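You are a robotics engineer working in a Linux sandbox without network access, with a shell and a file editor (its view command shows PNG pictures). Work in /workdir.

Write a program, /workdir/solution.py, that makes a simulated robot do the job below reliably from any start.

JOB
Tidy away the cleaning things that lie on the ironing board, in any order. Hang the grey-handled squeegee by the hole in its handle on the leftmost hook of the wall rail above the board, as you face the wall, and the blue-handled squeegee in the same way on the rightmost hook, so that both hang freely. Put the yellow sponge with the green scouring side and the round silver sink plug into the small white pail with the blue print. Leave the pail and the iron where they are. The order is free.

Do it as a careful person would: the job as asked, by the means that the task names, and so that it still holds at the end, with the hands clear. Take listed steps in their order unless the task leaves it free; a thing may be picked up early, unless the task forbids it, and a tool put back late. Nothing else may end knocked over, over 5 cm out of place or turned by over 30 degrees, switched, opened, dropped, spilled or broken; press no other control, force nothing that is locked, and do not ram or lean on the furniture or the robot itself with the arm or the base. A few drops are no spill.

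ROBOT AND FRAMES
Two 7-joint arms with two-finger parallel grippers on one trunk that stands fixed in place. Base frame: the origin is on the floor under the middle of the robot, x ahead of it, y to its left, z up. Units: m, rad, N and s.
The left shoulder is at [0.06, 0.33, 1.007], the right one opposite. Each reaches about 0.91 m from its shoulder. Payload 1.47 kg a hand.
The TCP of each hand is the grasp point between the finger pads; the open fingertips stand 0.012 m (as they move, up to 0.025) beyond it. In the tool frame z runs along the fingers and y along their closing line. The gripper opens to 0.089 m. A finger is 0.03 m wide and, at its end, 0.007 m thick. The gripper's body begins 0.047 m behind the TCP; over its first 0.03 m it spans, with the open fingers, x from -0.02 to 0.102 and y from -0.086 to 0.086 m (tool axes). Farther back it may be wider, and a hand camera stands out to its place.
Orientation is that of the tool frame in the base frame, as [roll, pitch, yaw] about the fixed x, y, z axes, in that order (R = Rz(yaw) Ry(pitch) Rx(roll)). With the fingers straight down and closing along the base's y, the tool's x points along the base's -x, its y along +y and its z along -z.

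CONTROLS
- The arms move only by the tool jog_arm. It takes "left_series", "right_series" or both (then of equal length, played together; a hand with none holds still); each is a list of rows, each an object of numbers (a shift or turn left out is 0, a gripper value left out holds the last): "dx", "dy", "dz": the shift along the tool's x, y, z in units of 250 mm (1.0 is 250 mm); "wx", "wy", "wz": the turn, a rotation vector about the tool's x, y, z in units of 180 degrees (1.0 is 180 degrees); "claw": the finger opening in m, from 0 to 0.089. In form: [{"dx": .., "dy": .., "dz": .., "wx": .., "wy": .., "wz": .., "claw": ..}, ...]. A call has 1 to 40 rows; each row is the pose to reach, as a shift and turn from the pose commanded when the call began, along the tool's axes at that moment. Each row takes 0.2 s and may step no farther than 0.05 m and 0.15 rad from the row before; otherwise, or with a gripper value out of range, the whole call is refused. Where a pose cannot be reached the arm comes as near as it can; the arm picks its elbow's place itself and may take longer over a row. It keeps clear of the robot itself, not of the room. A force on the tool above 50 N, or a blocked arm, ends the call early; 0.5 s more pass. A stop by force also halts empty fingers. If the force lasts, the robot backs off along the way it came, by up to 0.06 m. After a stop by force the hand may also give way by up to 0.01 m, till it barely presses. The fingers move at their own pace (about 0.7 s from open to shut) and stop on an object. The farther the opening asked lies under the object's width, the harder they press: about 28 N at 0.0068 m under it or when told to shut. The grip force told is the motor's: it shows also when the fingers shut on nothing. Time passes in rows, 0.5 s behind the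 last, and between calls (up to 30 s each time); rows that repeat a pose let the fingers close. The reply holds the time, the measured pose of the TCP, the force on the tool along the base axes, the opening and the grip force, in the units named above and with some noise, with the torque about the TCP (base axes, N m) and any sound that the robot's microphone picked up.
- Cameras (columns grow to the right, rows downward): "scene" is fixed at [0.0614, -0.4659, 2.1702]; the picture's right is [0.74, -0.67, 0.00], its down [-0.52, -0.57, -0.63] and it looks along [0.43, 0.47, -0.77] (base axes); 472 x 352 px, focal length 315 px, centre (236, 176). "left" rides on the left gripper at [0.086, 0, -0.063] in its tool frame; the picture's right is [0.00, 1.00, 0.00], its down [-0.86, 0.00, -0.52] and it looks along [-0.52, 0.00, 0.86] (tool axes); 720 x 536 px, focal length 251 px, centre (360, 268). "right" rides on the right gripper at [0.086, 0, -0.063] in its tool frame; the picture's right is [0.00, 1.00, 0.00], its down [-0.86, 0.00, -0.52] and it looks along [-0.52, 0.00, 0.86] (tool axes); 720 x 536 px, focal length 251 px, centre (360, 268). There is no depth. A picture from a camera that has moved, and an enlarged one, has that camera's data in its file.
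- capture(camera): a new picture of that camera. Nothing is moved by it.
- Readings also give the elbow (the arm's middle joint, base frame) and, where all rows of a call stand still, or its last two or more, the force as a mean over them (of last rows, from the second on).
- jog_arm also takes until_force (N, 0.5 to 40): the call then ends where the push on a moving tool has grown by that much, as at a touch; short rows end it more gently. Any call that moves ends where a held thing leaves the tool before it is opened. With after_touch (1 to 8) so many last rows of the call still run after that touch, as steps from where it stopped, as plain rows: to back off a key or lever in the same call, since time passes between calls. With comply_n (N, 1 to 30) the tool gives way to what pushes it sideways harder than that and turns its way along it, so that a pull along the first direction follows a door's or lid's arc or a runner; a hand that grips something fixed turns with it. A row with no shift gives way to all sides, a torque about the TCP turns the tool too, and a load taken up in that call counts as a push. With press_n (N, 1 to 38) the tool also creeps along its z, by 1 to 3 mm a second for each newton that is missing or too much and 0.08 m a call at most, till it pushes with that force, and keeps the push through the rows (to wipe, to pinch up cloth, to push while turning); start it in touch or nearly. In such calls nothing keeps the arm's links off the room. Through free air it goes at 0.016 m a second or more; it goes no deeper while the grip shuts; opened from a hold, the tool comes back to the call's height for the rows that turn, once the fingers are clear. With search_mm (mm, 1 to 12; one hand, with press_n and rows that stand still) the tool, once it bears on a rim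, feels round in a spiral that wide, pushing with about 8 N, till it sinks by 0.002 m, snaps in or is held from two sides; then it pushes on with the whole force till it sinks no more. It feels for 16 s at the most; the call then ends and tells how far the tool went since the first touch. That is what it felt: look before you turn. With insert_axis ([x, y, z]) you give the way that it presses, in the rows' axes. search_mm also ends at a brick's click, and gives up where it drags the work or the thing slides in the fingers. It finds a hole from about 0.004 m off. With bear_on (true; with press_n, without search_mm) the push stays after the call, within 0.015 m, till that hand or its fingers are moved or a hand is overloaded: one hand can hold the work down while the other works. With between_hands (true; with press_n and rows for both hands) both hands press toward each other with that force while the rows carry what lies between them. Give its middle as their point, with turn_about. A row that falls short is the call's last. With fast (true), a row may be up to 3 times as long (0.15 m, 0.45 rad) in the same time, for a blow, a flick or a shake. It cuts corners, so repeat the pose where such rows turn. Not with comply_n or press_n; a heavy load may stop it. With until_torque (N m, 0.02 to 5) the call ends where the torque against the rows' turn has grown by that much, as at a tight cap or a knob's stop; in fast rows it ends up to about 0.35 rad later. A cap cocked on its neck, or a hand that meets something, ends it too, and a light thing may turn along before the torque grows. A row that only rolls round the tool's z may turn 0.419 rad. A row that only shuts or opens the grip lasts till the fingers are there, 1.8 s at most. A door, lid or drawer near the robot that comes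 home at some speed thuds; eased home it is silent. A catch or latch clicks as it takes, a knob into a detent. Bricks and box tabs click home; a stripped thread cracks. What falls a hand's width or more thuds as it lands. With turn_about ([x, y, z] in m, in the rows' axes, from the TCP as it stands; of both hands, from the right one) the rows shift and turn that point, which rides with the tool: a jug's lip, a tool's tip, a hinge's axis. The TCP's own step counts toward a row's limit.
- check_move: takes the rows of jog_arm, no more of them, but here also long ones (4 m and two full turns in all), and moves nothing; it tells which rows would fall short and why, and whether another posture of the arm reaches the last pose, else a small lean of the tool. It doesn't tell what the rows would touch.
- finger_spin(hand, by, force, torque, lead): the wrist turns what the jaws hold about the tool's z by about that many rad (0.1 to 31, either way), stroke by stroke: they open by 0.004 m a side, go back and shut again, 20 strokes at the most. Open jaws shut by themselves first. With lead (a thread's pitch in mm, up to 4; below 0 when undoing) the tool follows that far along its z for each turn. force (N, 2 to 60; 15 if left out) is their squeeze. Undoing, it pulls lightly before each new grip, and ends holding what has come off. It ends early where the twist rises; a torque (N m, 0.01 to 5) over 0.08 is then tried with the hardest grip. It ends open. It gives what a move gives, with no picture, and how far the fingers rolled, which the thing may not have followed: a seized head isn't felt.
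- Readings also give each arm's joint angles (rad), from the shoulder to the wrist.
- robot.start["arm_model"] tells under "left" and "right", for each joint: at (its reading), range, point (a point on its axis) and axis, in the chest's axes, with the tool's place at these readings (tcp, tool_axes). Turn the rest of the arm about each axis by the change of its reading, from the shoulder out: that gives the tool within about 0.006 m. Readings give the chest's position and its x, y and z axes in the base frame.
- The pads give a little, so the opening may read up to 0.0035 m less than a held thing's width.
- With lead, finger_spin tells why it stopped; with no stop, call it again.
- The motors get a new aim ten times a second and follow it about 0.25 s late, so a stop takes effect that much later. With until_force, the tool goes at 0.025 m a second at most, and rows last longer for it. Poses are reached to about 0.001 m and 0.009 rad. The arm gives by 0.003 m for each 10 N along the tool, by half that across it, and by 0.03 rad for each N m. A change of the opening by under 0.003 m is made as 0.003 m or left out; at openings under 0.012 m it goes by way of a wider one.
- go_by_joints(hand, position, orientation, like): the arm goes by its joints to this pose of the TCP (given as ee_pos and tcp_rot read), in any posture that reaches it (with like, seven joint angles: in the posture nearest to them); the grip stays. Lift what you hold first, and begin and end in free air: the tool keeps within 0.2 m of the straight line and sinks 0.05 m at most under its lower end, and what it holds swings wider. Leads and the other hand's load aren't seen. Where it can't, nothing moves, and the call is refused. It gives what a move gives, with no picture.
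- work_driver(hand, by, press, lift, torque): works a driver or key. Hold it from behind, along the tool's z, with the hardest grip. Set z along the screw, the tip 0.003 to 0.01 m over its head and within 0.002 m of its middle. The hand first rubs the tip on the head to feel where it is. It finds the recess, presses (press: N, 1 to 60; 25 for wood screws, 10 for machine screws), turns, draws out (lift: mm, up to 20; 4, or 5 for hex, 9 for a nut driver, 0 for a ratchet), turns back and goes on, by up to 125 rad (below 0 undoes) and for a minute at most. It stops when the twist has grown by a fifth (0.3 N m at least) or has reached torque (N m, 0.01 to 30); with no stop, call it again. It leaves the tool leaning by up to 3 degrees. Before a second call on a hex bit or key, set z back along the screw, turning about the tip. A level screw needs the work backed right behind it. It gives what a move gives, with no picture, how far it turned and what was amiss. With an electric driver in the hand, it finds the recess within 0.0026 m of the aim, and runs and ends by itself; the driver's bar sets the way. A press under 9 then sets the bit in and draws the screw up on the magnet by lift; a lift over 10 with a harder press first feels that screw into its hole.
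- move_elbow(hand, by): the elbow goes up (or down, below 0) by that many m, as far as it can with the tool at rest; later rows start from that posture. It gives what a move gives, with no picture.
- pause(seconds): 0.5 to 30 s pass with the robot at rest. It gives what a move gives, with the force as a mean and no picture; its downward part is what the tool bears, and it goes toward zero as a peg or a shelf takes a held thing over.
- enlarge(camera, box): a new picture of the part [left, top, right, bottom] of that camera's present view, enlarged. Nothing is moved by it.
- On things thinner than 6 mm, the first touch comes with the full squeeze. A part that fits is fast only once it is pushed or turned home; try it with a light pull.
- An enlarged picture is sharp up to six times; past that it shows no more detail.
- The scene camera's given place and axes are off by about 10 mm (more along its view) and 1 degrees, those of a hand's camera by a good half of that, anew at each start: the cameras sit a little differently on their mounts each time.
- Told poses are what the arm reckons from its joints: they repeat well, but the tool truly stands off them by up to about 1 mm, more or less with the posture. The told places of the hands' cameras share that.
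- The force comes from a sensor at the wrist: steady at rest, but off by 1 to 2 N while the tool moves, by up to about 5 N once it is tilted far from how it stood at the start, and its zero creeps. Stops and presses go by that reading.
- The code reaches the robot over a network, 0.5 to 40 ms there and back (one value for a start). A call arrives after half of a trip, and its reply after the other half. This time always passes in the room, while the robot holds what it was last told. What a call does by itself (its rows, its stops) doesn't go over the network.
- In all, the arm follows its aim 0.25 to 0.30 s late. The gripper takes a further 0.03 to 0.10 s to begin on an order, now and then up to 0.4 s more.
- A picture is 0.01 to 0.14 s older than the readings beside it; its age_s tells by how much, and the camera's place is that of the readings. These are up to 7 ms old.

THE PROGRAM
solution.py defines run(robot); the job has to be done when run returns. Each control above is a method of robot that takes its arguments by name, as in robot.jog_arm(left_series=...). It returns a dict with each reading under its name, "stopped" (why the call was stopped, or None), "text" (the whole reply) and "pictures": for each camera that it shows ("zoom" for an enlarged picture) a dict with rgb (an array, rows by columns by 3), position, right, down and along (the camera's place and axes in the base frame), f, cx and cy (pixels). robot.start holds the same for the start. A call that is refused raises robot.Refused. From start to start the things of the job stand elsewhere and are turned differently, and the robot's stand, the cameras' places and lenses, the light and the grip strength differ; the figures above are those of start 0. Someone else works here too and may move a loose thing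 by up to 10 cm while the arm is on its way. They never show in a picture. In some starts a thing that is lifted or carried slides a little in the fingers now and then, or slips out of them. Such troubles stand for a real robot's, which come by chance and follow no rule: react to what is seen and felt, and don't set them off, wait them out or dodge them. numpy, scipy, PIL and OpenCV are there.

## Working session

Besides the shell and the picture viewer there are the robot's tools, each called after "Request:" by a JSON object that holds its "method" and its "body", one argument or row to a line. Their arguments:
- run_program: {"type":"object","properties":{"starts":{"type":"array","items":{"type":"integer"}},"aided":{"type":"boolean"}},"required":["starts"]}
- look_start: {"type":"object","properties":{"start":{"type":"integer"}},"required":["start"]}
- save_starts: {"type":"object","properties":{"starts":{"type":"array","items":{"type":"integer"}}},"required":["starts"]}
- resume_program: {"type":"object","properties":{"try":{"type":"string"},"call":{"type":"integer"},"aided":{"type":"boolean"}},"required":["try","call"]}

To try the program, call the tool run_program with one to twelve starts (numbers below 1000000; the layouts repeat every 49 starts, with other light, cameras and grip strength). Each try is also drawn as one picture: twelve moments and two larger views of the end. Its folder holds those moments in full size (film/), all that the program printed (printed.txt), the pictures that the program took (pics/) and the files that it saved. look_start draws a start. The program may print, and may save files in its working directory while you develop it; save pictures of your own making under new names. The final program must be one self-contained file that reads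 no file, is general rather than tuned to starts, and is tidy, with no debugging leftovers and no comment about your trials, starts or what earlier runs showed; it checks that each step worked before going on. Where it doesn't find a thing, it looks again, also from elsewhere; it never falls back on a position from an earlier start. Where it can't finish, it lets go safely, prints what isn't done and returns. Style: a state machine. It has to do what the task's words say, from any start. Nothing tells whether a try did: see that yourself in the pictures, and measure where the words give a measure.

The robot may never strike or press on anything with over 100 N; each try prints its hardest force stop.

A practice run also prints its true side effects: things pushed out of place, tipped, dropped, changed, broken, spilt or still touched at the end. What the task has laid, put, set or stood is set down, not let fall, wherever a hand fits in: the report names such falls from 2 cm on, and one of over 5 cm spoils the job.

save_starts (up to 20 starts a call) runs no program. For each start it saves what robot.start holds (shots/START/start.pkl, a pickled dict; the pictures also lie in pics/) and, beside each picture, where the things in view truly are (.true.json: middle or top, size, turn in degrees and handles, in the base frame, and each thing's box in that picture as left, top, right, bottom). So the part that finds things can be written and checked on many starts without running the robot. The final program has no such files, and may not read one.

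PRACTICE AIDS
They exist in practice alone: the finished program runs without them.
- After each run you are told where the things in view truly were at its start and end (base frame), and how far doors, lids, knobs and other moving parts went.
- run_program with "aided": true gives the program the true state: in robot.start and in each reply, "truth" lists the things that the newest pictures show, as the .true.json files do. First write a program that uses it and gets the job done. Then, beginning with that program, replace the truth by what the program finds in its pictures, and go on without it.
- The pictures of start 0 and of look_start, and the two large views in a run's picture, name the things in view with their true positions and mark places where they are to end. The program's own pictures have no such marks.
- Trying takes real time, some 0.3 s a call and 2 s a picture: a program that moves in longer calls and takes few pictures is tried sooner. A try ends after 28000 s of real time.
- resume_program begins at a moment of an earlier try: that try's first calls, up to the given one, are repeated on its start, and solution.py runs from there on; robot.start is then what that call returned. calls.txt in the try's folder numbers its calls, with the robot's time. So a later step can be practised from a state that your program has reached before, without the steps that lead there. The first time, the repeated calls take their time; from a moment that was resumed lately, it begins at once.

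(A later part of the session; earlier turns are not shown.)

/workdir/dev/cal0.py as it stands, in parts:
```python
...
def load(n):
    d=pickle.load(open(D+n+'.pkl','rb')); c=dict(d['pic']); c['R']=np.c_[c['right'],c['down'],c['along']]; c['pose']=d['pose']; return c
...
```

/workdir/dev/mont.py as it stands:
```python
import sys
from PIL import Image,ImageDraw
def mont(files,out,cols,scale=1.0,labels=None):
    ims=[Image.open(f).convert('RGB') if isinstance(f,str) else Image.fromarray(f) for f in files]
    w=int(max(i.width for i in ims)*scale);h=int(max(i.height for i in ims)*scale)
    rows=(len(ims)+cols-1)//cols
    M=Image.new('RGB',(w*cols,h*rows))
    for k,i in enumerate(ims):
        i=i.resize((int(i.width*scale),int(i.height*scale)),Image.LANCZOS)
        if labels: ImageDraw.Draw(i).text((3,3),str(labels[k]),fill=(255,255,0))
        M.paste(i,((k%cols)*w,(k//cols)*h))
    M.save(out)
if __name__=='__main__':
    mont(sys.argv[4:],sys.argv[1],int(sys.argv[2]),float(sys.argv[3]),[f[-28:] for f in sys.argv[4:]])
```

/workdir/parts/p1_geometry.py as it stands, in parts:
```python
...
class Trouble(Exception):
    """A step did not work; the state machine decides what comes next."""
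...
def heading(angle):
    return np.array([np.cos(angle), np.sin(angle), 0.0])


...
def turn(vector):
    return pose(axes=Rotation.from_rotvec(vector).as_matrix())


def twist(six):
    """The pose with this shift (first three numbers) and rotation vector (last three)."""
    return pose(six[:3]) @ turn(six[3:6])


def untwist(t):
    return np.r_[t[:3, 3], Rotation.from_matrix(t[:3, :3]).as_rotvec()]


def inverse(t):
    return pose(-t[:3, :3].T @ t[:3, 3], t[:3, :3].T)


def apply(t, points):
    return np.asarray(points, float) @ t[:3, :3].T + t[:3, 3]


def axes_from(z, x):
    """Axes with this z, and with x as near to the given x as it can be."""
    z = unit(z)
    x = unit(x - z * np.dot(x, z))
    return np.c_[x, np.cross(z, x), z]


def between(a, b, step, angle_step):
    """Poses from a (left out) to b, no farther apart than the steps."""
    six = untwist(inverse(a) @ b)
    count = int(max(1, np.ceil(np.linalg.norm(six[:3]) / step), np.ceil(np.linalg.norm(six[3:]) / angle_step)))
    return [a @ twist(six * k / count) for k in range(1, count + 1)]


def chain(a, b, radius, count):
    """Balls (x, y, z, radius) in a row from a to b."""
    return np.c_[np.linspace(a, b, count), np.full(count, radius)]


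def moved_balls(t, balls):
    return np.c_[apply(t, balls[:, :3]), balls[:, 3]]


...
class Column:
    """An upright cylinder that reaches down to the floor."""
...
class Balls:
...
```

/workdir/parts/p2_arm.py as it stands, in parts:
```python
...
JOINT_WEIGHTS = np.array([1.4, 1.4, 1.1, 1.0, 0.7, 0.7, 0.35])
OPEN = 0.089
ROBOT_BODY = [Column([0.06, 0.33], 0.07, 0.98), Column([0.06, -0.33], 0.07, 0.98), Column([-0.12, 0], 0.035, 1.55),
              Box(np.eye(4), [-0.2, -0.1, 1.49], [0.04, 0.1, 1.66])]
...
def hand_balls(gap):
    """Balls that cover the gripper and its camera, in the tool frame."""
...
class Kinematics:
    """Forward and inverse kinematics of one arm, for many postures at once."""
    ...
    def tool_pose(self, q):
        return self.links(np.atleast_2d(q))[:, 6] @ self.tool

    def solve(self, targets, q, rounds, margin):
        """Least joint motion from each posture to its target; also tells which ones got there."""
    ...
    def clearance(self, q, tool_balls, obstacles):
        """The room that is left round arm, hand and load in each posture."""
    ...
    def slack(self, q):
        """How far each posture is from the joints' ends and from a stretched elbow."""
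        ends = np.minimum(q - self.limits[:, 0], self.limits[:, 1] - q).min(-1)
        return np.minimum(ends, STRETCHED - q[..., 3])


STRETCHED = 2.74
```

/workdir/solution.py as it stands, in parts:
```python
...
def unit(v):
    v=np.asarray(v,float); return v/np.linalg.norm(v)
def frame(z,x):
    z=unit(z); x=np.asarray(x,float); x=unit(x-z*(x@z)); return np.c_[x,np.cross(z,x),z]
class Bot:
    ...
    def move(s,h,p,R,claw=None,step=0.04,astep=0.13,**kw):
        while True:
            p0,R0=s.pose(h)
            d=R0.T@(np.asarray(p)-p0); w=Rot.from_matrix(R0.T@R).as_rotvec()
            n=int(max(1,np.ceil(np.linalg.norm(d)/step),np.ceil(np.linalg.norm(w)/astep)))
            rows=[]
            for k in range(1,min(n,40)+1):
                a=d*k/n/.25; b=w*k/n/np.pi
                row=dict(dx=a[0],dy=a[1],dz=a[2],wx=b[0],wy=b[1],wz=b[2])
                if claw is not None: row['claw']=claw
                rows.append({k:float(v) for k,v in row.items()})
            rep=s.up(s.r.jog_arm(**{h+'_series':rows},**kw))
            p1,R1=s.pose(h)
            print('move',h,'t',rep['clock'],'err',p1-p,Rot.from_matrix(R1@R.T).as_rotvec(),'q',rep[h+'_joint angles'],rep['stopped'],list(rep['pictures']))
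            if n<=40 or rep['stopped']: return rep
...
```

```bash
cd /workdir; python3 - <<'E'
s=open('parts/p2_arm.py').read()
s=s.replace("STRETCHED - q[..., 3])\n\n\nSTRETCHED = 2.74\n","q[..., 3] - STRETCHED)\n").replace("OPEN = 0.089\n","STRETCHED = 0.40\nOPEN = 0.089\n")
open('parts/p2_arm.py','w').write(s)
E
cat > parts/p3_camera.py <<'E'


# ---------------------------------------------------------------- cameras

class View:
    """A picture with its camera. `mount` corrects the told pose of the camera, in the camera's own axes."""

    def __init__(self, picture, mount=None, tool=None):
        self.rgb = picture["rgb"]
        self.told = pose(picture["position"], axes_from(picture["along"], np.asarray(picture["right"], float)))
        self.f, self.centre = picture["f"], np.array([picture["cx"], picture["cy"]], float)
        self.size = np.array(self.rgb.shape[1::-1])
        self.tool = tool
        self.remount(np.zeros(6) if mount is None else mount)

    def remount(self, mount):
        self.pose = self.told @ twist(mount)
        self.eye = self.pose[:3, 3]
        return self

    def project(self, points):
        local = (np.asarray(points) - self.eye) @ self.pose[:3, :3]
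        return self.centre + self.f * local[..., :2] / np.maximum(local[..., 2:], 1e-4)

    def rays(self, pixels):
        flat = (np.asarray(pixels, float) - self.centre) / self.f
        return unit(np.concatenate([flat, np.ones_like(flat[..., :1])], -1) @ self.pose[:3, :3].T)

    def on_plane(self, pixels, point, normal=Z):
        rays = self.rays(pixels)
        return self.eye + rays * (np.dot(point - self.eye, normal) / (rays @ normal))[..., None]

    def inside(self, pixels, border=1):
        return ((pixels >= border) & (pixels <= self.size - border)).all(-1)

    def sample(self, image, pixels):
        grid = (np.clip(pixels, -10, 1e4) - 0.5).astype(np.float32)
        return cv2.remap(image, grid[..., 0], grid[..., 1], cv2.INTER_LINEAR, borderMode=cv2.BORDER_REPLICATE)


def level_grid(corner, shape, cell, height):
    """Points of a level plane; rows run along x and columns along y."""
    rows, columns = np.mgrid[:shape[0], :shape[1]]
    return np.stack([corner[0] + rows * cell, corner[1] + columns * cell, np.full(shape, height)], -1)


def log_grey(rgb):
    return np.log(rgb.astype(np.float32).mean(-1) + 6)


def blur(image, sigma):
    return cv2.GaussianBlur(image, (0, 0), sigma)


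def peak(scores):
    """Row and column of the best score, to a fraction of a cell; None where it lies on the border."""
    i, j = np.unravel_index(scores.argmax(), scores.shape)
    if not (0 < i < scores.shape[0] - 1 and 0 < j < scores.shape[1] - 1):
        return None
    return np.array([k + (a - c) / min(2 * (a + c - 2 * b), -1e-9)
                     for k, (a, b, c) in ((i, scores[i - 1:i + 2, j]), (j, scores[i, j - 1:j + 2]))])


def fabric_matches(views, middle, height, search):
    """Pixels at which pairs of views show the same speck of the board's cover."""
    cell, half, cells = 0.001, 16, 340
    corner = middle[:2] - cell * cells / 2
    grid = level_grid(corner, (cells, cells), cell, height)
    maps = []
    for view in views:
        pixels = view.project(grid)
        flat = view.sample(log_grey(view.rgb), pixels)
        maps.append(np.clip(blur(flat, 0.8) - blur(flat, 3), -0.035, 0.035) * view.inside(pixels))
    spots = list(itertools.product(range(half + search, cells - half - search, 22), repeat=2))
    matches = []
    for a, b in itertools.combinations(range(len(views)), 2):
        found = []
        for i, j in spots:
            patch = maps[a][i - half:i + half + 1, j - half:j + half + 1]
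            if patch.std() < 1e-3 or (patch == 0).any() or (np.abs(patch) > 0.0349).mean() > 0.05:
                continue
            reach = half + search
            scores = cv2.matchTemplate(maps[b][i - reach:i + reach + 1, j - reach:j + reach + 1], patch,
                                       cv2.TM_CCOEFF_NORMED)
            best = peak(scores)
            if best is not None and scores.max() > 0.5:
                found.append([grid[i, j], grid[i, j] + np.r_[(best - search) * cell, 0]])
        if found:
            found = np.array(found)
            matches.append((a, b, views[a].project(found[:, 0]), views[b].project(found[:, 1])))
    return matches
E
cat > parts/p6_motion.py <<'E'


# ---------------------------------------------------------------- moving the arms

class Arm:
    """One arm with its hand and camera."""

    def __init__(self, rig, hand):
        self.rig, self.robot, self.hand = rig, rig.robot, hand
        self.kin = Kinematics(rig.robot.start, hand)
        self.mount = np.zeros(6)
        self.load = np.zeros((0, 4))
        self.told_camera = inverse(self.pose) @ View(rig.robot.start["pictures"][hand]).told

    def reading(self, name):
        return np.array(self.rig.readings[f"{self.hand}_{name}"], float)

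    @property
    def pose(self):
        return pose(self.reading("ee_pos"), Rotation.from_euler("xyz", self.reading("tcp_rot")).as_matrix())

    @property
    def q(self):
        return self.reading("joint angles")

    @property
    def gap(self):
        return float(self.reading("finger_gap"))

    @property
    def camera(self):
        """The camera's pose in the tool frame."""
        return self.told_camera @ twist(self.mount)

    @property
    def other(self):
        return self.rig.arms["left" if self.hand == "right" else "right"]

    def tool_balls(self, gap=None):
        return np.vstack([hand_balls(self.gap if gap is None else gap), self.load])

    def body(self):
        return Balls(self.kin.body(self.q, self.tool_balls()) + [0, 0, 0, 0.015])

    # looking

    def look(self):
        return View(self.rig.note(self.robot.capture(camera=self.hand))["pictures"][self.hand], self.mount, self.pose)

    def look_closely(self, points, least=120):
        """An enlarged picture that holds these points."""
        whole = self.rig.robot.start["pictures"][self.hand]
        size = np.array(whole["rgb"].shape[1::-1])
        local = apply(inverse(self.pose @ self.camera), np.atleast_2d(points))
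        pixels = [whole["cx"], whole["cy"]] + whole["f"] * local[:, :2] / np.maximum(local[:, 2:], 0.01)
        span = size * np.clip((np.ptp(pixels, axis=0) / size).max(), least / size[0], 1)
        corner = np.clip((pixels.min(0) + pixels.max(0) - span) / 2, 0, size - span)
        box = [int(round(v)) for v in np.r_[corner, corner + span]]
        return View(self.rig.note(self.robot.enlarge(camera=self.hand, box=box))["pictures"]["zoom"], self.mount,
                    self.pose)

    def viewpoint(self, eye, target, camera_side):
        """The tool pose that puts the camera at the eye, looking at the target, on that side of the hand."""
        lens = self.camera
        axes = axes_from(np.subtract(target, eye), np.asarray(camera_side, float)) @ axes_from(lens[:3, 2], X).T
        return pose(eye - axes @ lens[:3, 3], axes)

    # straight moves

    def jog(self, targets, claw=None, **options):
        """One row for each pose; returns why the arm stopped early, or None."""
        for first in range(0, len(targets), 40):
            here = inverse(self.pose)
            rows = []
            for target in targets[first:first + 40]:
                six = untwist(here @ target) / [0.25, 0.25, 0.25, np.pi, np.pi, np.pi]
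                rows.append(dict(zip(("dx", "dy", "dz", "wx", "wy", "wz"), map(float, six))))
                if claw is not None:
                    rows[-1]["claw"] = float(claw)
            stopped = self.rig.note(self.robot.jog_arm(**{f"{self.hand}_series": rows}, **options))["stopped"]
            if stopped:
                return stopped
        return None

    def slide(self, *targets, step=0.03, **options):
        rows = [self.pose]
        for target in targets:
            rows += between(rows[-1], target, step, min(0.13, 6 * step))
        return self.jog(rows[1:], **options)

    def settle(self, target, tries=2):
        """Works off what is left between the measured pose and the target."""
        for _ in range(tries):
            miss = untwist(inverse(self.pose) @ target)
            if np.linalg.norm(miss[:3]) + 0.1 * np.linalg.norm(miss[3:]) > 0.0005:
                self.slide(target, step=0.01)

    def claw(self, gap):
        self.rig.note(self.robot.jog_arm(**{f"{self.hand}_series": [{"claw": float(gap)}]}))

    def force(self):
        self.rig.note(self.robot.pause(seconds=0.5))
        return self.reading("ft_force")

    # planning

    def postures(self, targets, seeds=24):
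        """Postures for each of the target poses: the target's index and the joint angles."""
        targets = np.asarray(targets)
        index = np.repeat(np.arange(len(targets)), seeds)
        spread = np.tile(np.linspace(0, 1, seeds) ** 0.5, len(targets))[:, None]
        anywhere = self.rig.random.uniform(*(self.kin.limits * [[1], [0.7], [1], [0], [1], [0.7], [1]]).T, (len(index), 7))
        anywhere[:, 3] = 1.4
        q, reached = self.kin.solve(targets[index], self.q + spread * (anywhere - self.q), 28, 0.2)
        return index[reached], q[reached]

    def track(self, paths, q, tool_balls, obstacles):
        """Follows pose paths as straight moves do; gives the last postures, the least room and the least slack."""
        room, slack = np.full(len(q), 1.0), np.full(len(q), 1.0)
        q = q.copy()
        for k in range(paths.shape[1]):
            live = np.flatnonzero((slack > 0) & (room > -0.03))
            if not len(live):
                break
            after, reached = self.kin.solve(paths[live, k], q[live], 8, 0.0)
            smooth = np.abs(after - q[live]).max(1) < 0.7
            slack[live] = np.minimum(slack[live], np.where(reached & smooth, self.kin.slack(after), -1))
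            room[live] = np.minimum(room[live], self.kin.clearance(after, tool_balls, obstacles))
            q[live] = after
        return q, room, slack

    def distance(self, a, b):
        return np.linalg.norm((a - b) * JOINT_WEIGHTS, axis=-1)

    def route(self, goal, obstacles):
        """Postures that lead to the goal through free air, or None."""
        balls = self.tool_balls()
        ends = self.kin.clearance(np.array([self.q, goal]), balls, obstacles)

        def free(a, b):
            q = np.linspace(a, b, int(self.distance(a, b) / 0.06) + 2)
            needed = np.minimum(0.025, np.minimum(ends[0] + 0.04 * self.distance(q, self.q),
                                                  ends[1] + 0.04 * self.distance(q, goal)) - 0.003)
            return all((self.kin.clearance(q[part], balls, obstacles) > needed[part]).all()
                       for part in (slice(None, None, 5), slice(None)))

        if free(self.q, goal):
            return [goal]
        for spread in (0.25, 0.5, 0.9):
            random = self.rig.random
            nodes = self.q + random.uniform(0, 1, (400, 1)) * (goal - self.q) + random.normal(0, spread, (400, 7))
            nodes = nodes[self.kin.slack(nodes) > 0.15]
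            nodes = nodes[self.kin.clearance(nodes, balls, obstacles) > 0.03]
            nodes = nodes[np.argsort(self.distance(nodes, self.q) + self.distance(nodes, goal))][:80]
            outward, inward = [], []
            for node in nodes:
                start_free, goal_free = free(self.q, node), free(node, goal)
                if start_free and goal_free:
                    return [node, goal]
                outward += [node] * start_free
                inward += [node] * goal_free
            for a, b in itertools.product(outward[:10], inward[:10]):
                if free(a, b):
                    return [a, b, goal]
        return None

    def travel(self, route):
        for corner in route:
            begin = self.q
            count = int(np.ceil(max(self.distance(begin, corner) / 0.8, 1e-6)))
            for q in np.linspace(begin, corner, count + 1)[1:]:
                target = self.kin.tool_pose(q)[0]
                try:
                    reply = self.robot.go_by_joints(
                        hand=self.hand, position=target[:3, 3].tolist(), like=q.tolist(),
                        orientation=Rotation.from_matrix(target[:3, :3]).as_euler("xyz").tolist())
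                except self.robot.Refused:
                    return False
                if self.rig.note(reply)["stopped"]:
                    raise Trouble(f"the {self.hand} arm was stopped on its way: {reply['stopped']}")
        return True

    def options(self, paths, obstacles, tool_balls=None, costs=None, seeds=24):
        """Ways to follow one of these pose paths (of equal length), the best first: (cost, index, first posture)."""
        paths = np.asarray(paths)
        balls = self.tool_balls() if tool_balls is None else tool_balls
        index, q = self.postures(paths[:, 0], seeds)
        _, room, slack = self.track(paths[index], q, balls, obstacles)
        cost = (0.25 * self.distance(q, self.q) + 40 * np.maximum(0.03 - room, 0) + 3 * np.maximum(0.45 - slack, 0)
                + (0 if costs is None else np.asarray(costs)[index]))
        return [(cost[k], index[k], q[k]) for k in np.argsort(cost) if room[k] > 0 and slack[k] > 0.12]

    def go(self, options, obstacles):
        """Goes to the first posture of the best option that has a free route; returns its index."""
        for _, index, q in options[:8]:
            route = self.route(q, obstacles)
            if route is not None and self.travel(route):
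                return index
        raise Trouble(f"the {self.hand} arm finds no free way")


class Rig:
    """The robot and its newest readings."""

    def __init__(self, robot):
        self.robot = robot
        self.readings = dict(robot.start)
        self.random = np.random.default_rng(0)
        self.arms = {hand: Arm(self, hand) for hand in HANDS}

    def note(self, reply):
        self.readings.update(reply)
        return reply
E
cat > dev/exp_common.py <<'E'

import pickle
from PIL import Image
np.set_printoptions(precision=4,suppress=True,linewidth=200)
def keep(name,view,extra=None):
    Image.fromarray(view.rgb).save(name+'.png')
    pickle.dump(dict(rgb=view.rgb,told=view.told,f=view.f,centre=view.centre,tool=view.tool,extra=extra),open(name+'.pkl','wb'))
def true_room(truth):
    T={t['name']:t for t in truth}
    l=np.array(T['left laundry hook rail hook']['top']);r=np.array(T['right laundry hook rail hook']['top']);y=unit(l-r)
    F=pose(np.r_[l[:2],0],np.c_[np.cross(y,Z),y,Z])
    obs=[Box(F,[0.075,-3,0],[1,3,3]),Box(F,[-3,-2,0],[1,-1.08,3]),Box(F,[-0.25,0.33,1.32],[1,2,2.2]),Box(F,[-0.12,0.36,1.18],[1,2,1.4]),
         Box(np.eye(4),[-2,-2,0],[2,2,0.879]),Column(T['yogurt pail']['centre'],0.085,1.0)]
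    if 'iron heat dial' in T: c=np.array(T['iron heat dial']['centre']); obs.append(Box(pose(c*[1,1,0],F[:3,:3]),[-0.16,-0.06,0],[0.13,0.06,1.015]))
    rail=Box(F,[-0.018,-0.56,1.55],[0.1,0.06,1.635])
    return F,obs,rail,l,r
def goto(arm,T,obs):
    o=arm.options(np.array(T).reshape(-1,1,4,4),obs+[arm.other.body()])
    if not o: print('no option'); return None
    return arm.go(o,obs+[arm.other.body()])
E
cat > dev/mk.sh <<'E'
#!/bin/bash
# experiment build: parts + dev helpers + given script
cd /workdir; cat parts/p1*.py parts/p2*.py parts/p3*.py $(ls parts/p4*.py parts/p5*.py 2>/dev/null) parts/p6*.py dev/exp_common.py $1 > solution.py
E
chmod +x dev/mk.sh; cat > dev/e1.py <<'E'
def run(robot):
    rig=Rig(robot); F,obs,rail,lh,rh=true_room(robot.start['truth']); obs.append(rail)
    for h,mid in(('right',np.array([0.33,-0.42,0.879])),('left',np.array([0.31,0.30,0.879]))):
        a=rig.arms[h]; n=0
        for az,tilt,dist in((180,31,0.25),(180,0,0.2),(90,31,0.22),(90,-5,0.26),(0,31,0.25),(0,0,0.2),(270,31,0.22),(270,-5,0.26),(180,50,0.22)):
            s=heading(np.radians(az)); t=np.radians(tilt); eye=mid+dist*(np.cos(t)*Z+np.sin(t)*s)
            if goto(a,a.viewpoint(eye,mid,s),obs) is not None:
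                keep(f'{h}_cal{n}',a.look(),dict(q=a.q,gap=a.gap)); n+=1
                if n==1: keep(f'{h}_fing',a.look_closely(apply(a.pose,[[0.02,-0.06,0.02],[-0.02,0.06,-0.03]])),dict(gap=a.gap))
        if h=='left':
            tgt=apply(F,[-0.1,0.35,1.36])
            for i,eye in enumerate(([0.2,0.25,1.30],[0.3,0.15,1.45],[0.15,0.40,1.5])):
                if goto(a,[a.viewpoint(np.array(eye),tgt,s) for s in(Z,-Z,Y,-Y)],obs) is not None: keep(f'shelf{i}',a.look())
            tgt=lh+[0.03,0,0.03]
            for i,eye in enumerate(([-0.17,0.09,0.0],[-0.2,-0.12,0.0])):
                if goto(a,[a.viewpoint(lh+eye,tgt,Z)],obs) is not None: keep(f'lhook{i}',a.look_closely(tgt,200))
        a.travel(a.route(a.kin.rest,obs+[a.other.body()]))
E
dev/mk.sh dev/e1.py
```

```text
(no output)
```

Request:
{"method": "run_program", "body": {
  "starts": [39],
  "aided": true
}}

```text
start 39: the program crashed; ended at 81 s after 75 calls; force stops 0; side effects: none; picture: runs/008_start39/film.png
truly, at the start (base frame, m): plug middle [0.26, -0.136, 0.893], turned -69.0 degrees; yogurt pail middle [0.415, -0.088, 0.937], turned 4.0 degrees; squeegee middle [0.407, 0.19, 0.892], turned -108.0 degrees; left laundry hook rail hook top [0.59, 0.2, 1.555], turned -90.0 degrees; squeegee middle [0.315, -0.313, 0.892], turned -1.0 degrees; right laundry hook rail hook top [0.59, -0.3, 1.555], turned -90.0 degrees; sponge middle [0.262, -0.022, 0.895], turned 89.0 degrees; iron heat dial middle [0.375, 0.468, 0.939], turned to 0.0 degrees (shut 0.0, open 270.0); pail handle middle [0.418, -0.135, 0.949], turned to -0.0 degrees (shut 0.0, open 200.0); iron middle [0.36, 0.468, 0.936], turned 0.0 degrees; wool wash bottle middle [0.406, 0.657, 1.465],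 turned -117.0 degrees; wool wash bottle middle [0.502, 0.656, 1.465], turned -98.0 degrees
truly, at the end (base frame, m): plug middle [0.26, -0.136, 0.893], turned -69.0 degrees; yogurt pail middle [0.415, -0.088, 0.937], turned 4.0 degrees; squeegee middle [0.407, 0.19, 0.892], turned -108.0 degrees; left laundry hook rail hook top [0.59, 0.2, 1.555], turned -90.0 degrees; squeegee middle [0.315, -0.313, 0.892], turned -1.0 degrees; right laundry hook rail hook top [0.59, -0.3, 1.555], turned -90.0 degrees; sponge middle [0.262, -0.022, 0.895], turned 89.0 degrees; iron heat dial middle [0.375, 0.468, 0.939], turned to 0.0 degrees (shut 0.0, open 270.0); iron middle [0.36, 0.468, 0.936], turned 0.0 degrees; pail handle middle [0.418, -0.135, 0.949], turned to -0.0 degrees (shut 0.0, open 200.0); ironing board middle [0.36, -0.091, 0.439], turned -90.0 degrees
truly, parts that move: iron heat dial turns from 0 (shut) to 270 (open) degrees: 0 at the start, 0 to 0 on the way, 0 at the end; pail handle turns from 0 (shut) to 200 (open) degrees: -0 at the start, -0 to -0 on the way, -0 at the end
no option
no option
Traceback (most recent call last):
  File "solution.py", line 573, in run
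    if goto(a,a.viewpoint(eye,mid,s),obs) is not None:
       ~~~~^^^^^^^^^^^^^^^^^^^^^^^^^^^^^^
  File "solution.py", line 566, in goto
    return arm.go(o,obs+[arm.other.body()])
           ~~~~~~^^^^^^^^^^^^^^^^^^^^^^^^^^
  File "solution.py", line 532, in go
    raise Trouble(f"the {self.hand} arm finds no free way")
<run_path>.Trouble: the left arm finds no free way
```

```bash
cd /workdir; cat > dev/devlib.py <<'E'
import sys,glob,pickle,json,time,os
sys.path.insert(0,'/workdir/dev')
from mont import mont
src=''.join(open(f).read() for f in sorted(glob.glob('/workdir/parts/p[1-9]*.py')))+open('/workdir/dev/exp_common.py').read()
open('/tmp/_src.py','w').write(src)
exec(compile(src,'/tmp/_src.py','exec'))
def loadv(path,mount=None):
    d=pickle.load(open(path,'rb')); t=d['told']
    v=View(dict(rgb=d['rgb'],position=t[:3,3],right=t[:3,0],along=t[:3,2],f=d['f'],cx=d['centre'][0],cy=d['centre'][1]),mount,d['tool']); v.extra=d['extra']; return v
def shot(s):
    d=pickle.load(open(f'/workdir/shots/{s}/start.pkl','rb')); t=json.load(open(f'/workdir/shots/{s}/pics/000_scene.true.json'))['things']
    return d,t
E
cat > dev/cal1.py <<'E'
from devlib import *
D='runs/008_start39/'
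def fit(V,mid,freef=False,x=None):
    x=np.r_[np.zeros(6),0.879,0] if x is None else x
    def setx(x):
        for v in V: v.remount(x[:6]); v.f=251.4*(1+x[7]*freef)
    for S in(25,5):
        setx(x); M=fabric_matches(V,mid,x[6],S)
        def f(x):
            setx(x); return np.concatenate([(V[a].on_plane(ua,x[6]*Z)-V[b].on_plane(ub,x[6]*Z))[:,:2].ravel()*1000 for a,b,ua,ub in M]+[x[7:]])
        r=least_squares(f,x,loss='cauchy',f_scale=0.5,x_scale=0.01); x=r.x
    print(sum(len(m[2]) for m in M),len(M),(x*1000).round(1),np.median(np.abs(r.fun)).round(2),np.percentile(np.abs(r.fun),90).round(2)); return x
for h,mid in(('right',np.array([0.33,-0.42,0.879])),('left',np.array([0.31,0.30,0.879]))):
    V=[loadv(f) for f in sorted(glob.glob(D+h+'_cal*.pkl'))]; print(h,len(V),[(v.pose[:3,2].round(1).tolist(),v.tool[:3,0].round(1).tolist()) for v in V])
    t=time.time();fit(V,mid);print(time.time()-t);fit(V,mid,True)
    if h=='right':
        for sub in((0,1,2,4),(0,2,4,6),(1,3,5),(0,1,2,3),(0,1,4,5),(0,3,4,7),(1,2,5,6)):
            if max(sub)<len(V): print(sub,end=' ');fit([V[i] for i in sub],mid)
E
python3 dev/cal1.py;  python3 dev/mont.py view/a.png 3 0.85 runs/008_start39/{right_fing,left_fing,right_cal1}.png
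```

```text
right 9 [([0.5, -0.0, -0.9], [-1.0, 0.0, 0.0]), ([-0.0, 0.0, -1.0], [-0.9, -0.0, 0.5]), ([0.0, -0.5, -0.9], [-0.0, 1.0, 0.0]), ([0.0, 0.1, -1.0], [0.0, 0.8, 0.6]), ([-0.5, -0.0, -0.9], [1.0, 0.0, 0.0]), ([0.0, -0.0, -1.0], [0.9, 0.0, 0.5]), ([-0.0, 0.5, -0.9], [0.0, -1.0, 0.0]), ([0.0, -0.1, -1.0], [0.0, -0.8, 0.6]), ([0.8, -0.0, -0.6], [-0.9, 0.0, -0.3])]
3243 36 [ -5.8   1.1   7.   -5.1   2.7  10.1 879.7   0. ] 0.36 0.93
2.426225423812866
3317 36 [ -5.8   1.2   7.   -4.7   2.6   9.8 879.7  -3.4] 0.36 0.92
(0, 1, 2, 4) 574 6 [ -6.7   1.2   5.8  -4.9   6.8   4.1 879.5   0. ] 0.23 0.74
(0, 2, 4, 6) 598 6 [ -3.2 -42.9  76.   -9.1  -8.2  26.1 796.    0. ] 0.37 0.88
(1, 3, 5) 253 3 [ -6.6   1.4  15.8  -6.    5.  -13.4 870.    0. ] 0.11 0.28
(0, 1, 2, 3) 563 6 [ -6.2   1.6   6.8  -2.6   3.8  16.3 878.7   0. ] 0.24 0.68
(0, 1, 4, 5) 543 6 [ -7.2   1.3   6.5  -5.8   8.8  -2.2 880.3   0. ] 0.24 0.62
(0, 3, 4, 7) 606 6 [ -5.4   0.3   4.3  -7.    1.2   8.9 879.    0. ] 0.19 0.55
(1, 2, 5, 6) 490 6 [ -5.7   0.9   6.9  -7.2   1.9  24.2 879.9   0. ] 0.37 0.94
left 6 [([0.5, 0.0, -0.9], [-1.0, -0.0, -0.0]), ([-0.0, -0.0, -1.0], [-0.9, -0.0, 0.5]), ([0.0, -0.5, -0.9], [-0.0, 1.0, 0.0]), ([0.0, 0.1, -1.0], [-0.0, 0.8, 0.6]), ([-0.5, 0.0, -0.9], [1.0, 0.0, 0.0]), ([0.0, 0.5, -0.9], [-0.0, -1.0, 0.0])]
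895 15 [  0.3  -2.7   0.5  -3.7  14.4 -18.8 879.4   0. ] 0.2 0.54
0.9762930870056152
871 15 [  0.3  -2.6   0.4  -3.1  14.6 -19.  879.4  -2.4] 0.19 0.52
```

View /workdir/view/a.png

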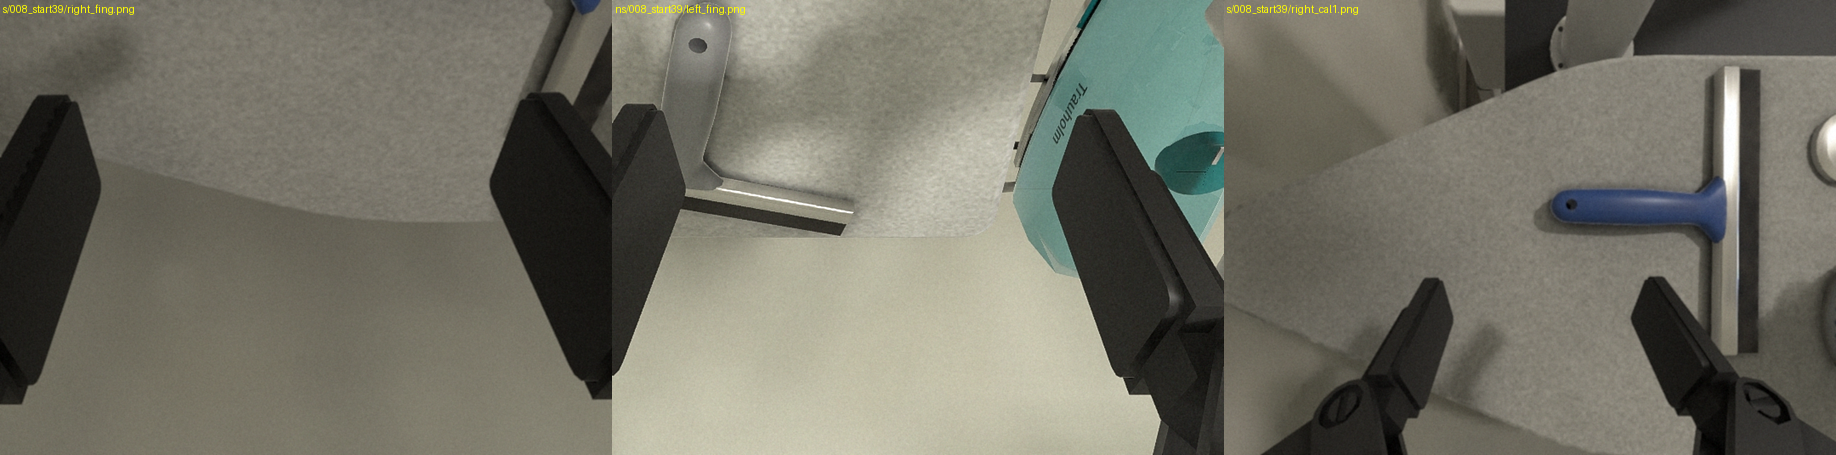

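```bash
cd /workdir; cat > dev/meas1.py <<'E'
from devlib import *
M=np.array([-5.8,1.1,7.0,-5.1,2.7,10.1])*1e-3
def old(n):
    d=pickle.load(open('runs/006_start39/'+n+'.pkl','rb')); return View(d['pic'],M)
def tri(obs):
    A=np.zeros((3,3));b=np.zeros(3)
    for v,u in obs:
        d=v.rays(np.array(u,float));P=np.eye(3)-np.outer(d,d);A+=P;b+=P@v.eye
    p=np.linalg.solve(A,b); return p,[np.linalg.norm(np.cross(v.rays(np.array(u,float)),p-v.eye)).round(5) for v,u in obs]
if __name__=='__main__':
    s=1/0.85
    print('hole top',tri([(old('sq0z'),(280+301/3,160+290/3)),(old('sq1z'),(280+287/3,200+323/3)),(old('sq2z'),(349*s,235*s)),(old('sq3z'),(384*s,244*s))]))
    print('tip',tri([(old('hk4z'),(350*s,240.5*s)),(old('hk5z'),(298*s,232*s)),(old('hk6z'),(375*s,230.5*s)),(old('hk0z'),(330*s,236*s))]))
    v=old('sq0z');print(v.eye,v.f)
    ims=[]
    for v,z in((loadv('runs/008_start39/right_cal1.pkl',M),0.891),(old('sq0w'),0.891)):
        g=level_grid([0.24,-0.42],(600,800),0.00025,z); im=np.clip(v.sample(v.rgb,v.project(g))*1.6,0,255).astype(np.uint8)
        im[::40,::4]=(255,0,0);im[::4,::40]=(255,0,0); ims.append(im)
    for n in('sq1w','sq3w'):
        v=old(n); yy,zz=np.meshgrid(-0.42+np.arange(800)*0.00025,0.94-np.arange(400)*0.00025); g=np.stack([np.full_like(yy,0.314),yy,zz],-1)
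        im=np.clip(v.sample(v.rgb,v.project(g))*1.6,0,255).astype(np.uint8);im[::40,::4]=(255,0,0);im[::4,::40]=(255,0,0); ims.append(im)
    mont(ims,'view/a.png',2,1)
E
python3 dev/meas1.py
```

```text
hole top (array([ 0.3134, -0.392 ,  0.9019]), [np.float64(0.00045), np.float64(0.00015), np.float64(0.00037), np.float64(0.00031)])
tip (array([ 0.5746, -0.3006,  1.5725]), [np.float64(0.00012), np.float64(0.00048), np.float64(0.00035), np.float64(0.0007)])
[ 0.3133 -0.3936  1.055 ] 1508.5
```

View /workdir/view/a.png

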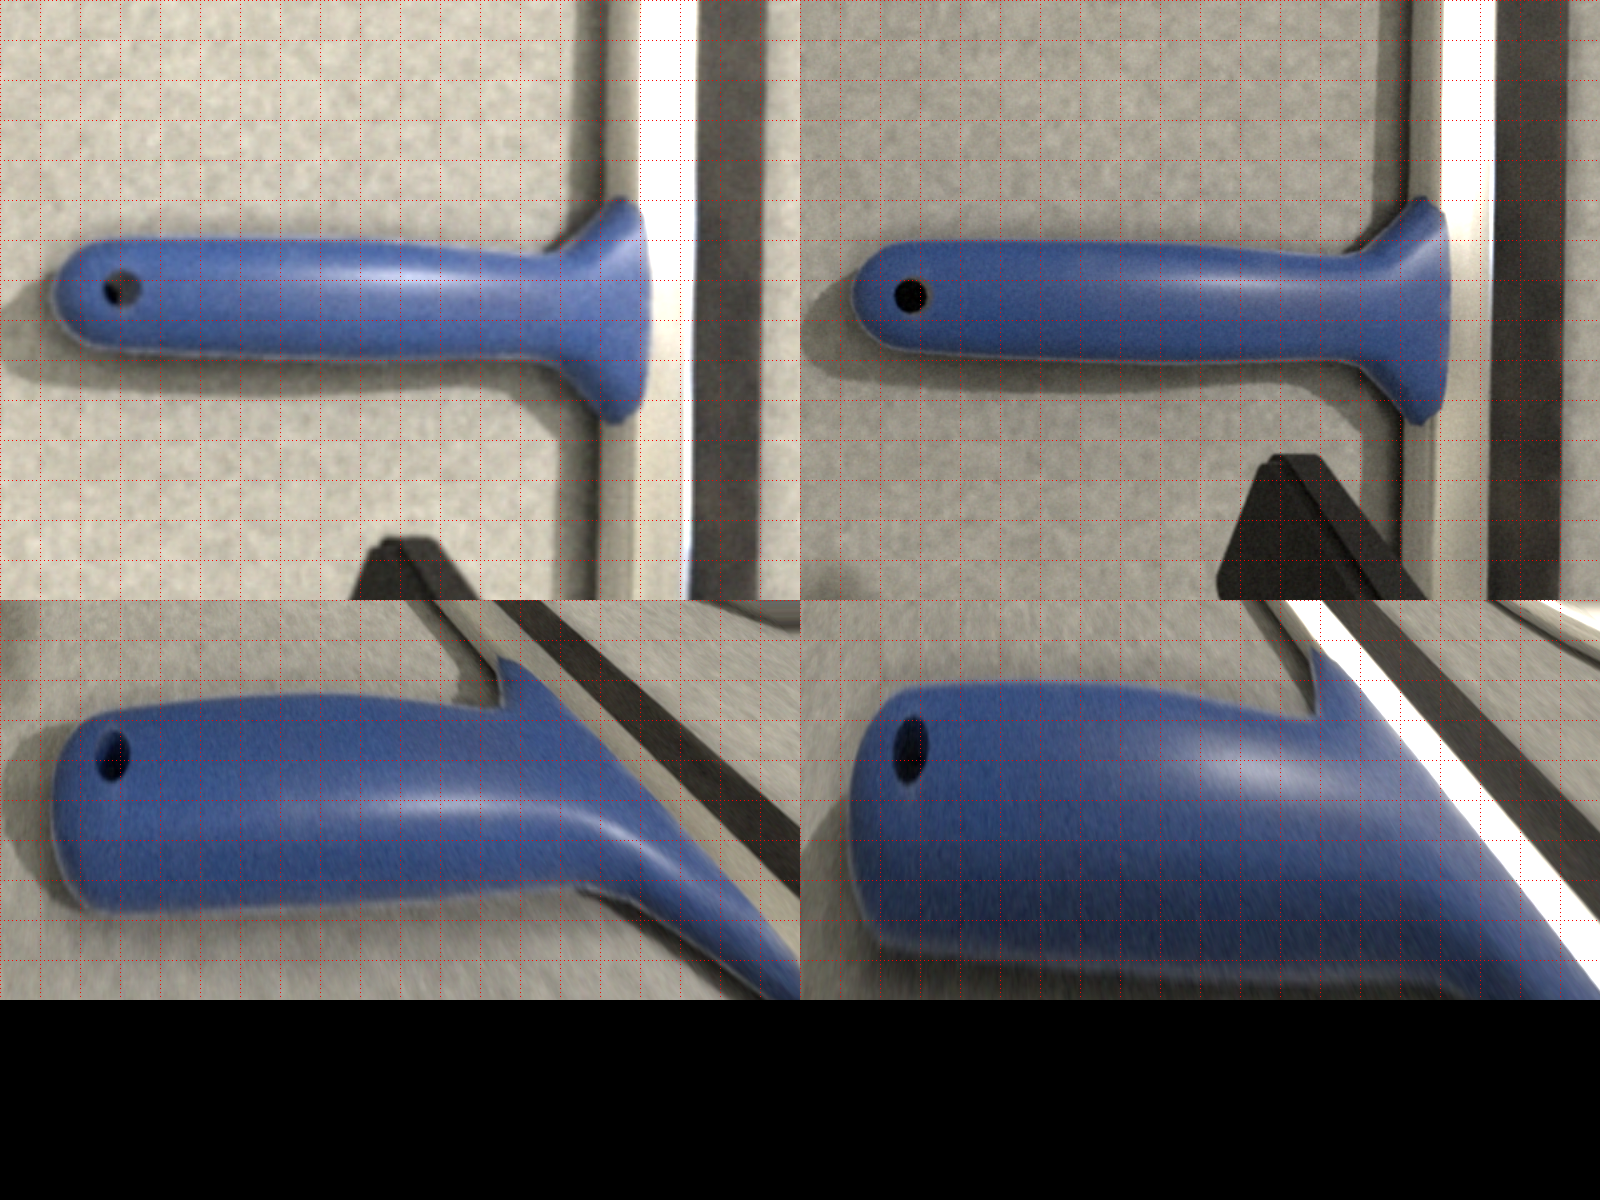

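```bash
cd /workdir; cat >> dev/exp_common.py <<'E'
SQ_BALLS=np.vstack([chain([0,0,0],[-0.12,0,0],0.016,6),chain([-0.145,-0.11,0],[-0.145,0.11,0],0.022,8)])
def grip(alpha,d,clear=0.003):
    a=np.radians(alpha); h=0.016*np.sin(a)+0.0245*np.cos(a)+clear-0.012
    return pose([-d,0,h],axes_from([np.sin(a),0,-np.cos(a)],Z+X))
def athook(F,site,x,z,phi,y=0):
    p=np.radians(phi); return pose(site,F[:3,:3])@pose([x,y,z])@turn([0,-p,0])
def state(a,G,F,site):
    S=inverse(pose(site,F[:3,:3]))@a.pose@inverse(G); return np.r_[S[:3,3]*1000,np.degrees(np.arctan2(S[2,0],S[0,0]))].round(1)
E
cat > dev/e2.py <<'E'
def run(robot):
    rig=Rig(robot); F,obs,rail,lh,rh=true_room(robot.start['truth'])
    a=rig.arms['right']; o=a.other; a.mount=np.array([-5.8,1.1,7.0,-5.1,2.7,10.1])*1e-3; o.mount=np.array([0.3,-2.7,0.5,-3.7,14.4,-18.8])*1e-3
    u=heading(np.radians(-91)); S=pose([0.3134,-0.392,0.891],np.c_[u,np.cross(Z,u),Z]); G=grip(55,0.08)
    a.claw(0.05)
    path=[pose([0,0,z])@S@G for z in(0.08,0.04,0.01)]
    a.go(a.options([path],obs+[o.body()]),obs+[o.body()])
    a.slide(pose([0,0,0.008])@S@G); a.settle(pose([0,0,0.008])@S@G); print(a.force()); a.slide(S@G,step=0.004)
    a.claw(0.0); print('gap',a.gap,a.force(),untwist(inverse(S@G)@a.pose))
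    keep('held0',a.look()); keep('held0z',a.look_closely(apply(S,[[0.02,0,0],[-0.07,0,0]]))); G=inverse(S)@a.pose
    a.slide(pose([0,0,0.15])@a.pose); print('gap',a.gap,a.force())
    a.load=moved_balls(inverse(G),SQ_BALLS)
    keep('held1z',a.look_closely(apply(a.pose@inverse(G),[[0.02,0,0],[-0.07,0,0]])),G)
    path=[athook(F,rh,x,z,p)@G for x,z,p in((-0.07,0.04,20),(-0.04,0.04,20),(-0.018,0.04,15),(-0.015,0.02,15),(-0.012,0.005,35),(-0.01,0.0,60),(0,0,85))]
    op=a.options([path],obs+[o.body()]); print(len(op),op[:1])
    a.go(op,obs+[rail,o.body()])
    keep('pre',a.look()); keep('prez',a.look_closely(apply(a.pose@inverse(G),[[0.09,0,0],[-0.03,0,0]])))
    goto(o,[o.viewpoint(rh+[-0.13,0.26,-0.03],rh,s) for s in(Z,-Z,X,-X)],obs+[rail])
    keep('side',o.look_closely(rh+[-0.02,0,0.01],130))
    print(G,a.q)
E
dev/mk.sh dev/e2.py
```

```text
(no output)
```

Request:
{"method": "run_program", "body": {
  "starts": [39],
  "aided": true
}}

```text
start 39: the program crashed; ended at 1 s after 1 calls; force stops 0; side effects: none; picture: runs/009_start39/film.png
truly, at the start (base frame, m): plug middle [0.26, -0.136, 0.893], turned -69.0 degrees; yogurt pail middle [0.415, -0.088, 0.937], turned 4.0 degrees; squeegee middle [0.407, 0.19, 0.892], turned -108.0 degrees; left laundry hook rail hook top [0.59, 0.2, 1.555], turned -90.0 degrees; squeegee middle [0.315, -0.313, 0.892], turned -1.0 degrees; right laundry hook rail hook top [0.59, -0.3, 1.555], turned -90.0 degrees; sponge middle [0.262, -0.022, 0.895], turned 89.0 degrees; iron heat dial middle [0.375, 0.468, 0.939], turned to 0.0 degrees (shut 0.0, open 270.0); pail handle middle [0.418, -0.135, 0.949], turned to -0.0 degrees (shut 0.0, open 200.0); iron middle [0.36, 0.468, 0.936], turned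 0.0 degrees; wool wash bottle middle [0.406, 0.657, 1.465], turned -117.0 degrees; wool wash bottle middle [0.502, 0.656, 1.465], turned -98.0 degrees
truly, at the end (base frame, m): plug middle [0.26, -0.136, 0.893], turned -69.0 degrees; yogurt pail middle [0.415, -0.088, 0.937], turned 4.0 degrees; squeegee middle [0.407, 0.19, 0.892], turned -108.0 degrees; left laundry hook rail hook top [0.59, 0.2, 1.555], turned -90.0 degrees; squeegee middle [0.315, -0.313, 0.892], turned -1.0 degrees; right laundry hook rail hook top [0.59, -0.3, 1.555], turned -90.0 degrees; sponge middle [0.262, -0.022, 0.895], turned 89.0 degrees; iron heat dial middle [0.375, 0.468, 0.939], turned to 0.0 degrees (shut 0.0, open 270.0); pail handle middle [0.418, -0.135, 0.949], turned to -0.0 degrees (shut 0.0, open 200.0); iron middle [0.36, 0.468, 0.936], turned 0.0 degrees; wool wash bottle middle [0.406, 0.657, 1.465], turned -117.0 degrees; wool wash bottle middle [0.502, 0.656, 1.465], turned -98.0 degrees
truly, parts that move: iron heat dial turns from 0 (shut) to 270 (open) degrees: 0 at the start, 0 to 0 on the way, 0 at the end; pail handle turns from 0 (shut) to 200 (open) degrees: -0 at the start, -0 to -0 on the way, -0 at the end
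Traceback (most recent call last):
  File "solution.py", line 581, in run
    a.go(a.options([path],obs+[o.body()]),obs+[o.body()])
    ~~~~^^^^^^^^^^^^^^^^^^^^^^^^^^^^^^^^^^^^^^^^^^^^^^^^^
  File "solution.py", line 532, in go
    raise Trouble(f"the {self.hand} arm finds no free way")
<run_path>.Trouble: the right arm finds no free way
```

```bash
cd /workdir; cat >> dev/devlib.py <<'E'
class Fake:
    class Refused(Exception): pass
    def __init__(s,start,truth=None):
        s.start=dict(start); s.start['truth']=truth; s.kin={h:Kinematics(start,h) for h in HANDS}; s.q={h:s.kin[h].rest.copy() for h in HANDS}; s.gap={h:0.089 for h in HANDS}; s.calls=0; s.travelled=0; s.log=[]
        s.cam={h:inverse(s.kin[h].tool)@View(start['pictures'][h]).told for h in HANDS}
    def rep(s):
        s.calls+=1; r=dict(stopped=None,pictures={},clock=0,truth=s.start['truth'])
        for h in HANDS:
            T=s.kin[h].tool_pose(s.q[h])[0]; r[h+'_ee_pos']=T[:3,3].tolist(); r[h+'_tcp_rot']=Rotation.from_matrix(T[:3,:3]).as_euler('xyz').tolist()
            r[h+'_joint angles']=s.q[h].tolist(); r[h+'_finger_gap']=s.gap[h]; r[h+'_ft_force']=[0,0,0]; r[h+'_ft_torque']=[0,0,0]
        return r
    def jog_arm(s,left_series=None,right_series=None,**kw):
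        for h,rows in(('left',left_series),('right',right_series)):
            if not rows: continue
            T0=s.kin[h].tool_pose(s.q[h])[0]
            for r in rows:
                T=T0@twist(np.array([r.get(k,0) for k in('dx','dy','dz','wx','wy','wz')])*[.25,.25,.25,np.pi,np.pi,np.pi])
                q,ok=s.kin[h].solve(T,s.q[h][None],15,0.0); s.q[h]=q[0]
                if not ok[0]: print('fake: row short',h)
                if 'claw' in r: s.gap[h]=max(r['claw'],0.027)
        return s.rep()
    def go_by_joints(s,hand,position,orientation,like):
        s.travelled+=np.linalg.norm((s.q[hand]-like)*JOINT_WEIGHTS); s.q[hand]=np.array(like); return s.rep()
    def pause(s,seconds): return s.rep()
    def pic(s,h):
        T=s.kin[h].tool_pose(s.q[h])[0]@s.cam[h]; return dict(s.start['pictures'][h],position=T[:3,3],right=T[:3,0],down=T[:3,1],along=T[:3,2])
    def capture(s,camera): return dict(s.rep(),pictures={camera:s.pic(camera)})
    def enlarge(s,camera,box): return dict(s.rep(),pictures={'zoom':s.pic(camera)})
E
cat > dev/t1.py <<'E'
from devlib import *
st,tr=shot(39); rig=Rig(Fake(st,tr)); F,obs,rail,lh,rh=true_room(tr); a=rig.arms['right']
u=heading(np.radians(-91)); S=pose([0.3134,-0.392,0.891],np.c_[u,np.cross(Z,u),Z])
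for al in(55,50,45,40,30):
    G=grip(al,0.08); idx,q=a.postures([pose([0,0,0.01])@S@G],100)
    print(al,len(q),a.kin.slack(q).max() if len(q) else None,[round(a.kin.clearance(q,hand_balls(.05),[o]).max(),3) for o in obs] if len(q) else None)
E
python3 dev/t1.py
```

```text
55 50 0.559446537622438 [np.float64(0.122), np.float64(0.122), np.float64(0.122), np.float64(0.122), np.float64(0.017), np.float64(-0.021), np.float64(0.122)]
50 54 0.5453952264829853 [np.float64(0.121), np.float64(0.121), np.float64(0.121), np.float64(0.121), np.float64(0.017), np.float64(-0.01), np.float64(0.121)]
45 50 0.5357518343315717 [np.float64(0.116), np.float64(0.116), np.float64(0.116), np.float64(0.116), np.float64(0.017), np.float64(0.002), np.float64(0.116)]
40 52 0.5135112193721652 [np.float64(0.115), np.float64(0.115), np.float64(0.115), np.float64(0.115), np.float64(0.017), np.float64(0.015), np.float64(0.115)]
30 38 0.4906457571427283 [np.float64(0.109), np.float64(0.109), np.float64(0.109), np.float64(0.109), np.float64(0.017), np.float64(0.04), np.float64(0.109)]
```

```bash
cd /workdir; sed -i "s/Column(T\['yogurt pail'\]\['centre'\],0.085,1.0)/Column(T['yogurt pail']['centre'],0.062,0.995)/" dev/exp_common.py; sed -i 's/grip(55,0.08)/grip(52,0.08)/' dev/e2.py
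cat > dev/fakerun.py <<'E'
from devlib import *
os.makedirs('/tmp/fk',exist_ok=True); code=open(sys.argv[1]).read(); os.chdir('/tmp/fk'); exec(code); st,tr=shot(int(sys.argv[2])); t=time.time(); r=Fake(st,tr); run(r); print('calls',r.calls,time.time()-t)
E
python3 dev/fakerun.py dev/e2.py 39 && dev/mk.sh dev/e2.py
```

```text
[0. 0. 0.]
gap 0.027 [0. 0. 0.] [ 0.  0.  0. -0. -0. -0.]
gap 0.027 [0. 0. 0.]
0 []Traceback (most recent call last):
  File "/workdir/dev/fakerun.py", line 2, in <module>
    os.makedirs('/tmp/fk',exist_ok=True); code=open(sys.argv[1]).read(); os.chdir('/tmp/fk'); exec(code); st,tr=shot(int(sys.argv[2])); t=time.time(); r=Fake(st,tr); run(r); print('calls',r.calls,time.time()-t)
                                                                                                                                                                      ~~~^^^
  File "<string>", line 16, in run
  File "/tmp/_src.py", line 532, in go
    raise Trouble(f"the {self.hand} arm finds no free way")
devlib.Trouble: the right arm finds no free way
```

```bash
cd /workdir; cat > dev/t1.py <<'E'
from devlib import *
st,tr=shot(39); rig=Rig(Fake(st,tr)); F,obs,rail,lh,rh=true_room(tr); a=rig.arms['right']
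G=grip(52,0.08); B=np.vstack([hand_balls(0.027),moved_balls(inverse(G),SQ_BALLS)])
for x,z,p in((-0.07,0.04,20),(-0.04,0.04,20),(-0.018,0.04,15),(-0.018,0.036,10),(-0.018,0.036,5),(-0.015,0.02,15),(-0.012,0.005,35),(-0.01,0.0,60),(0,0,85)):
    idx,q=a.postures([athook(F,rh,x,z,p)@G],100)
    print(x,z,p,len(q),a.kin.slack(q).max() if len(q) else None,[round(float(a.kin.clearance(q,B,[o]).max()),3) for o in obs] if len(q) else None, q[a.kin.slack(q).argmax()] if len(q) else None)
E
python3 dev/t1.py
```

```text
-0.07 0.04 20 58 0.8229432747119024 [0.129, 0.168, 0.168, 0.168, 0.047, 0.168, 0.168] [-0.0853 -0.4228  0.1058  1.2229  0.0031  1.0827  0.0434]
-0.04 0.04 20 55 0.7689277404113243 [0.099, 0.186, 0.186, 0.186, 0.047, 0.186, 0.186] [-0.0779 -0.3436  0.1115  1.1689 -0.0163  1.0583  0.0522]
-0.018 0.04 15 56 0.3942395292386104 [0.077, 0.183, 0.183, 0.183, 0.047, 0.183, 0.183] [-0.3688 -0.1238  0.3703  0.7942  0.0192  1.293   0.0356]
-0.018 0.036 10 0 None None None
-0.018 0.036 5 0 None None None
-0.015 0.02 15 58 0.6211782698674403 [0.074, 0.192, 0.192, 0.192, 0.047, 0.192, 0.192] [-0.1501 -0.2279  0.1737  1.0212 -0.0025  1.1759  0.0445]
-0.012 0.005 35 64 1.3783471967741843 [0.071, 0.2, 0.2, 0.2, 0.047, 0.2, 0.2] [-0.3958 -0.583   0.2925  1.7807  0.399   0.4106 -0.2154]
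-0.01 0.0 60 64 1.0778445238941816 [0.069, 0.196, 0.196, 0.196, 0.047, 0.196, 0.196] [ 0.4401 -0.4464 -0.098   2.0812  0.5991 -0.5681 -0.6995]
0 0 85 40 0.6236762807659784 [0.059, 0.122, 0.122, 0.122, 0.047, 0.113, 0.122] [-2.1843 -1.3701  0.833   2.0399  0.1136 -1.0344  1.7838]
```

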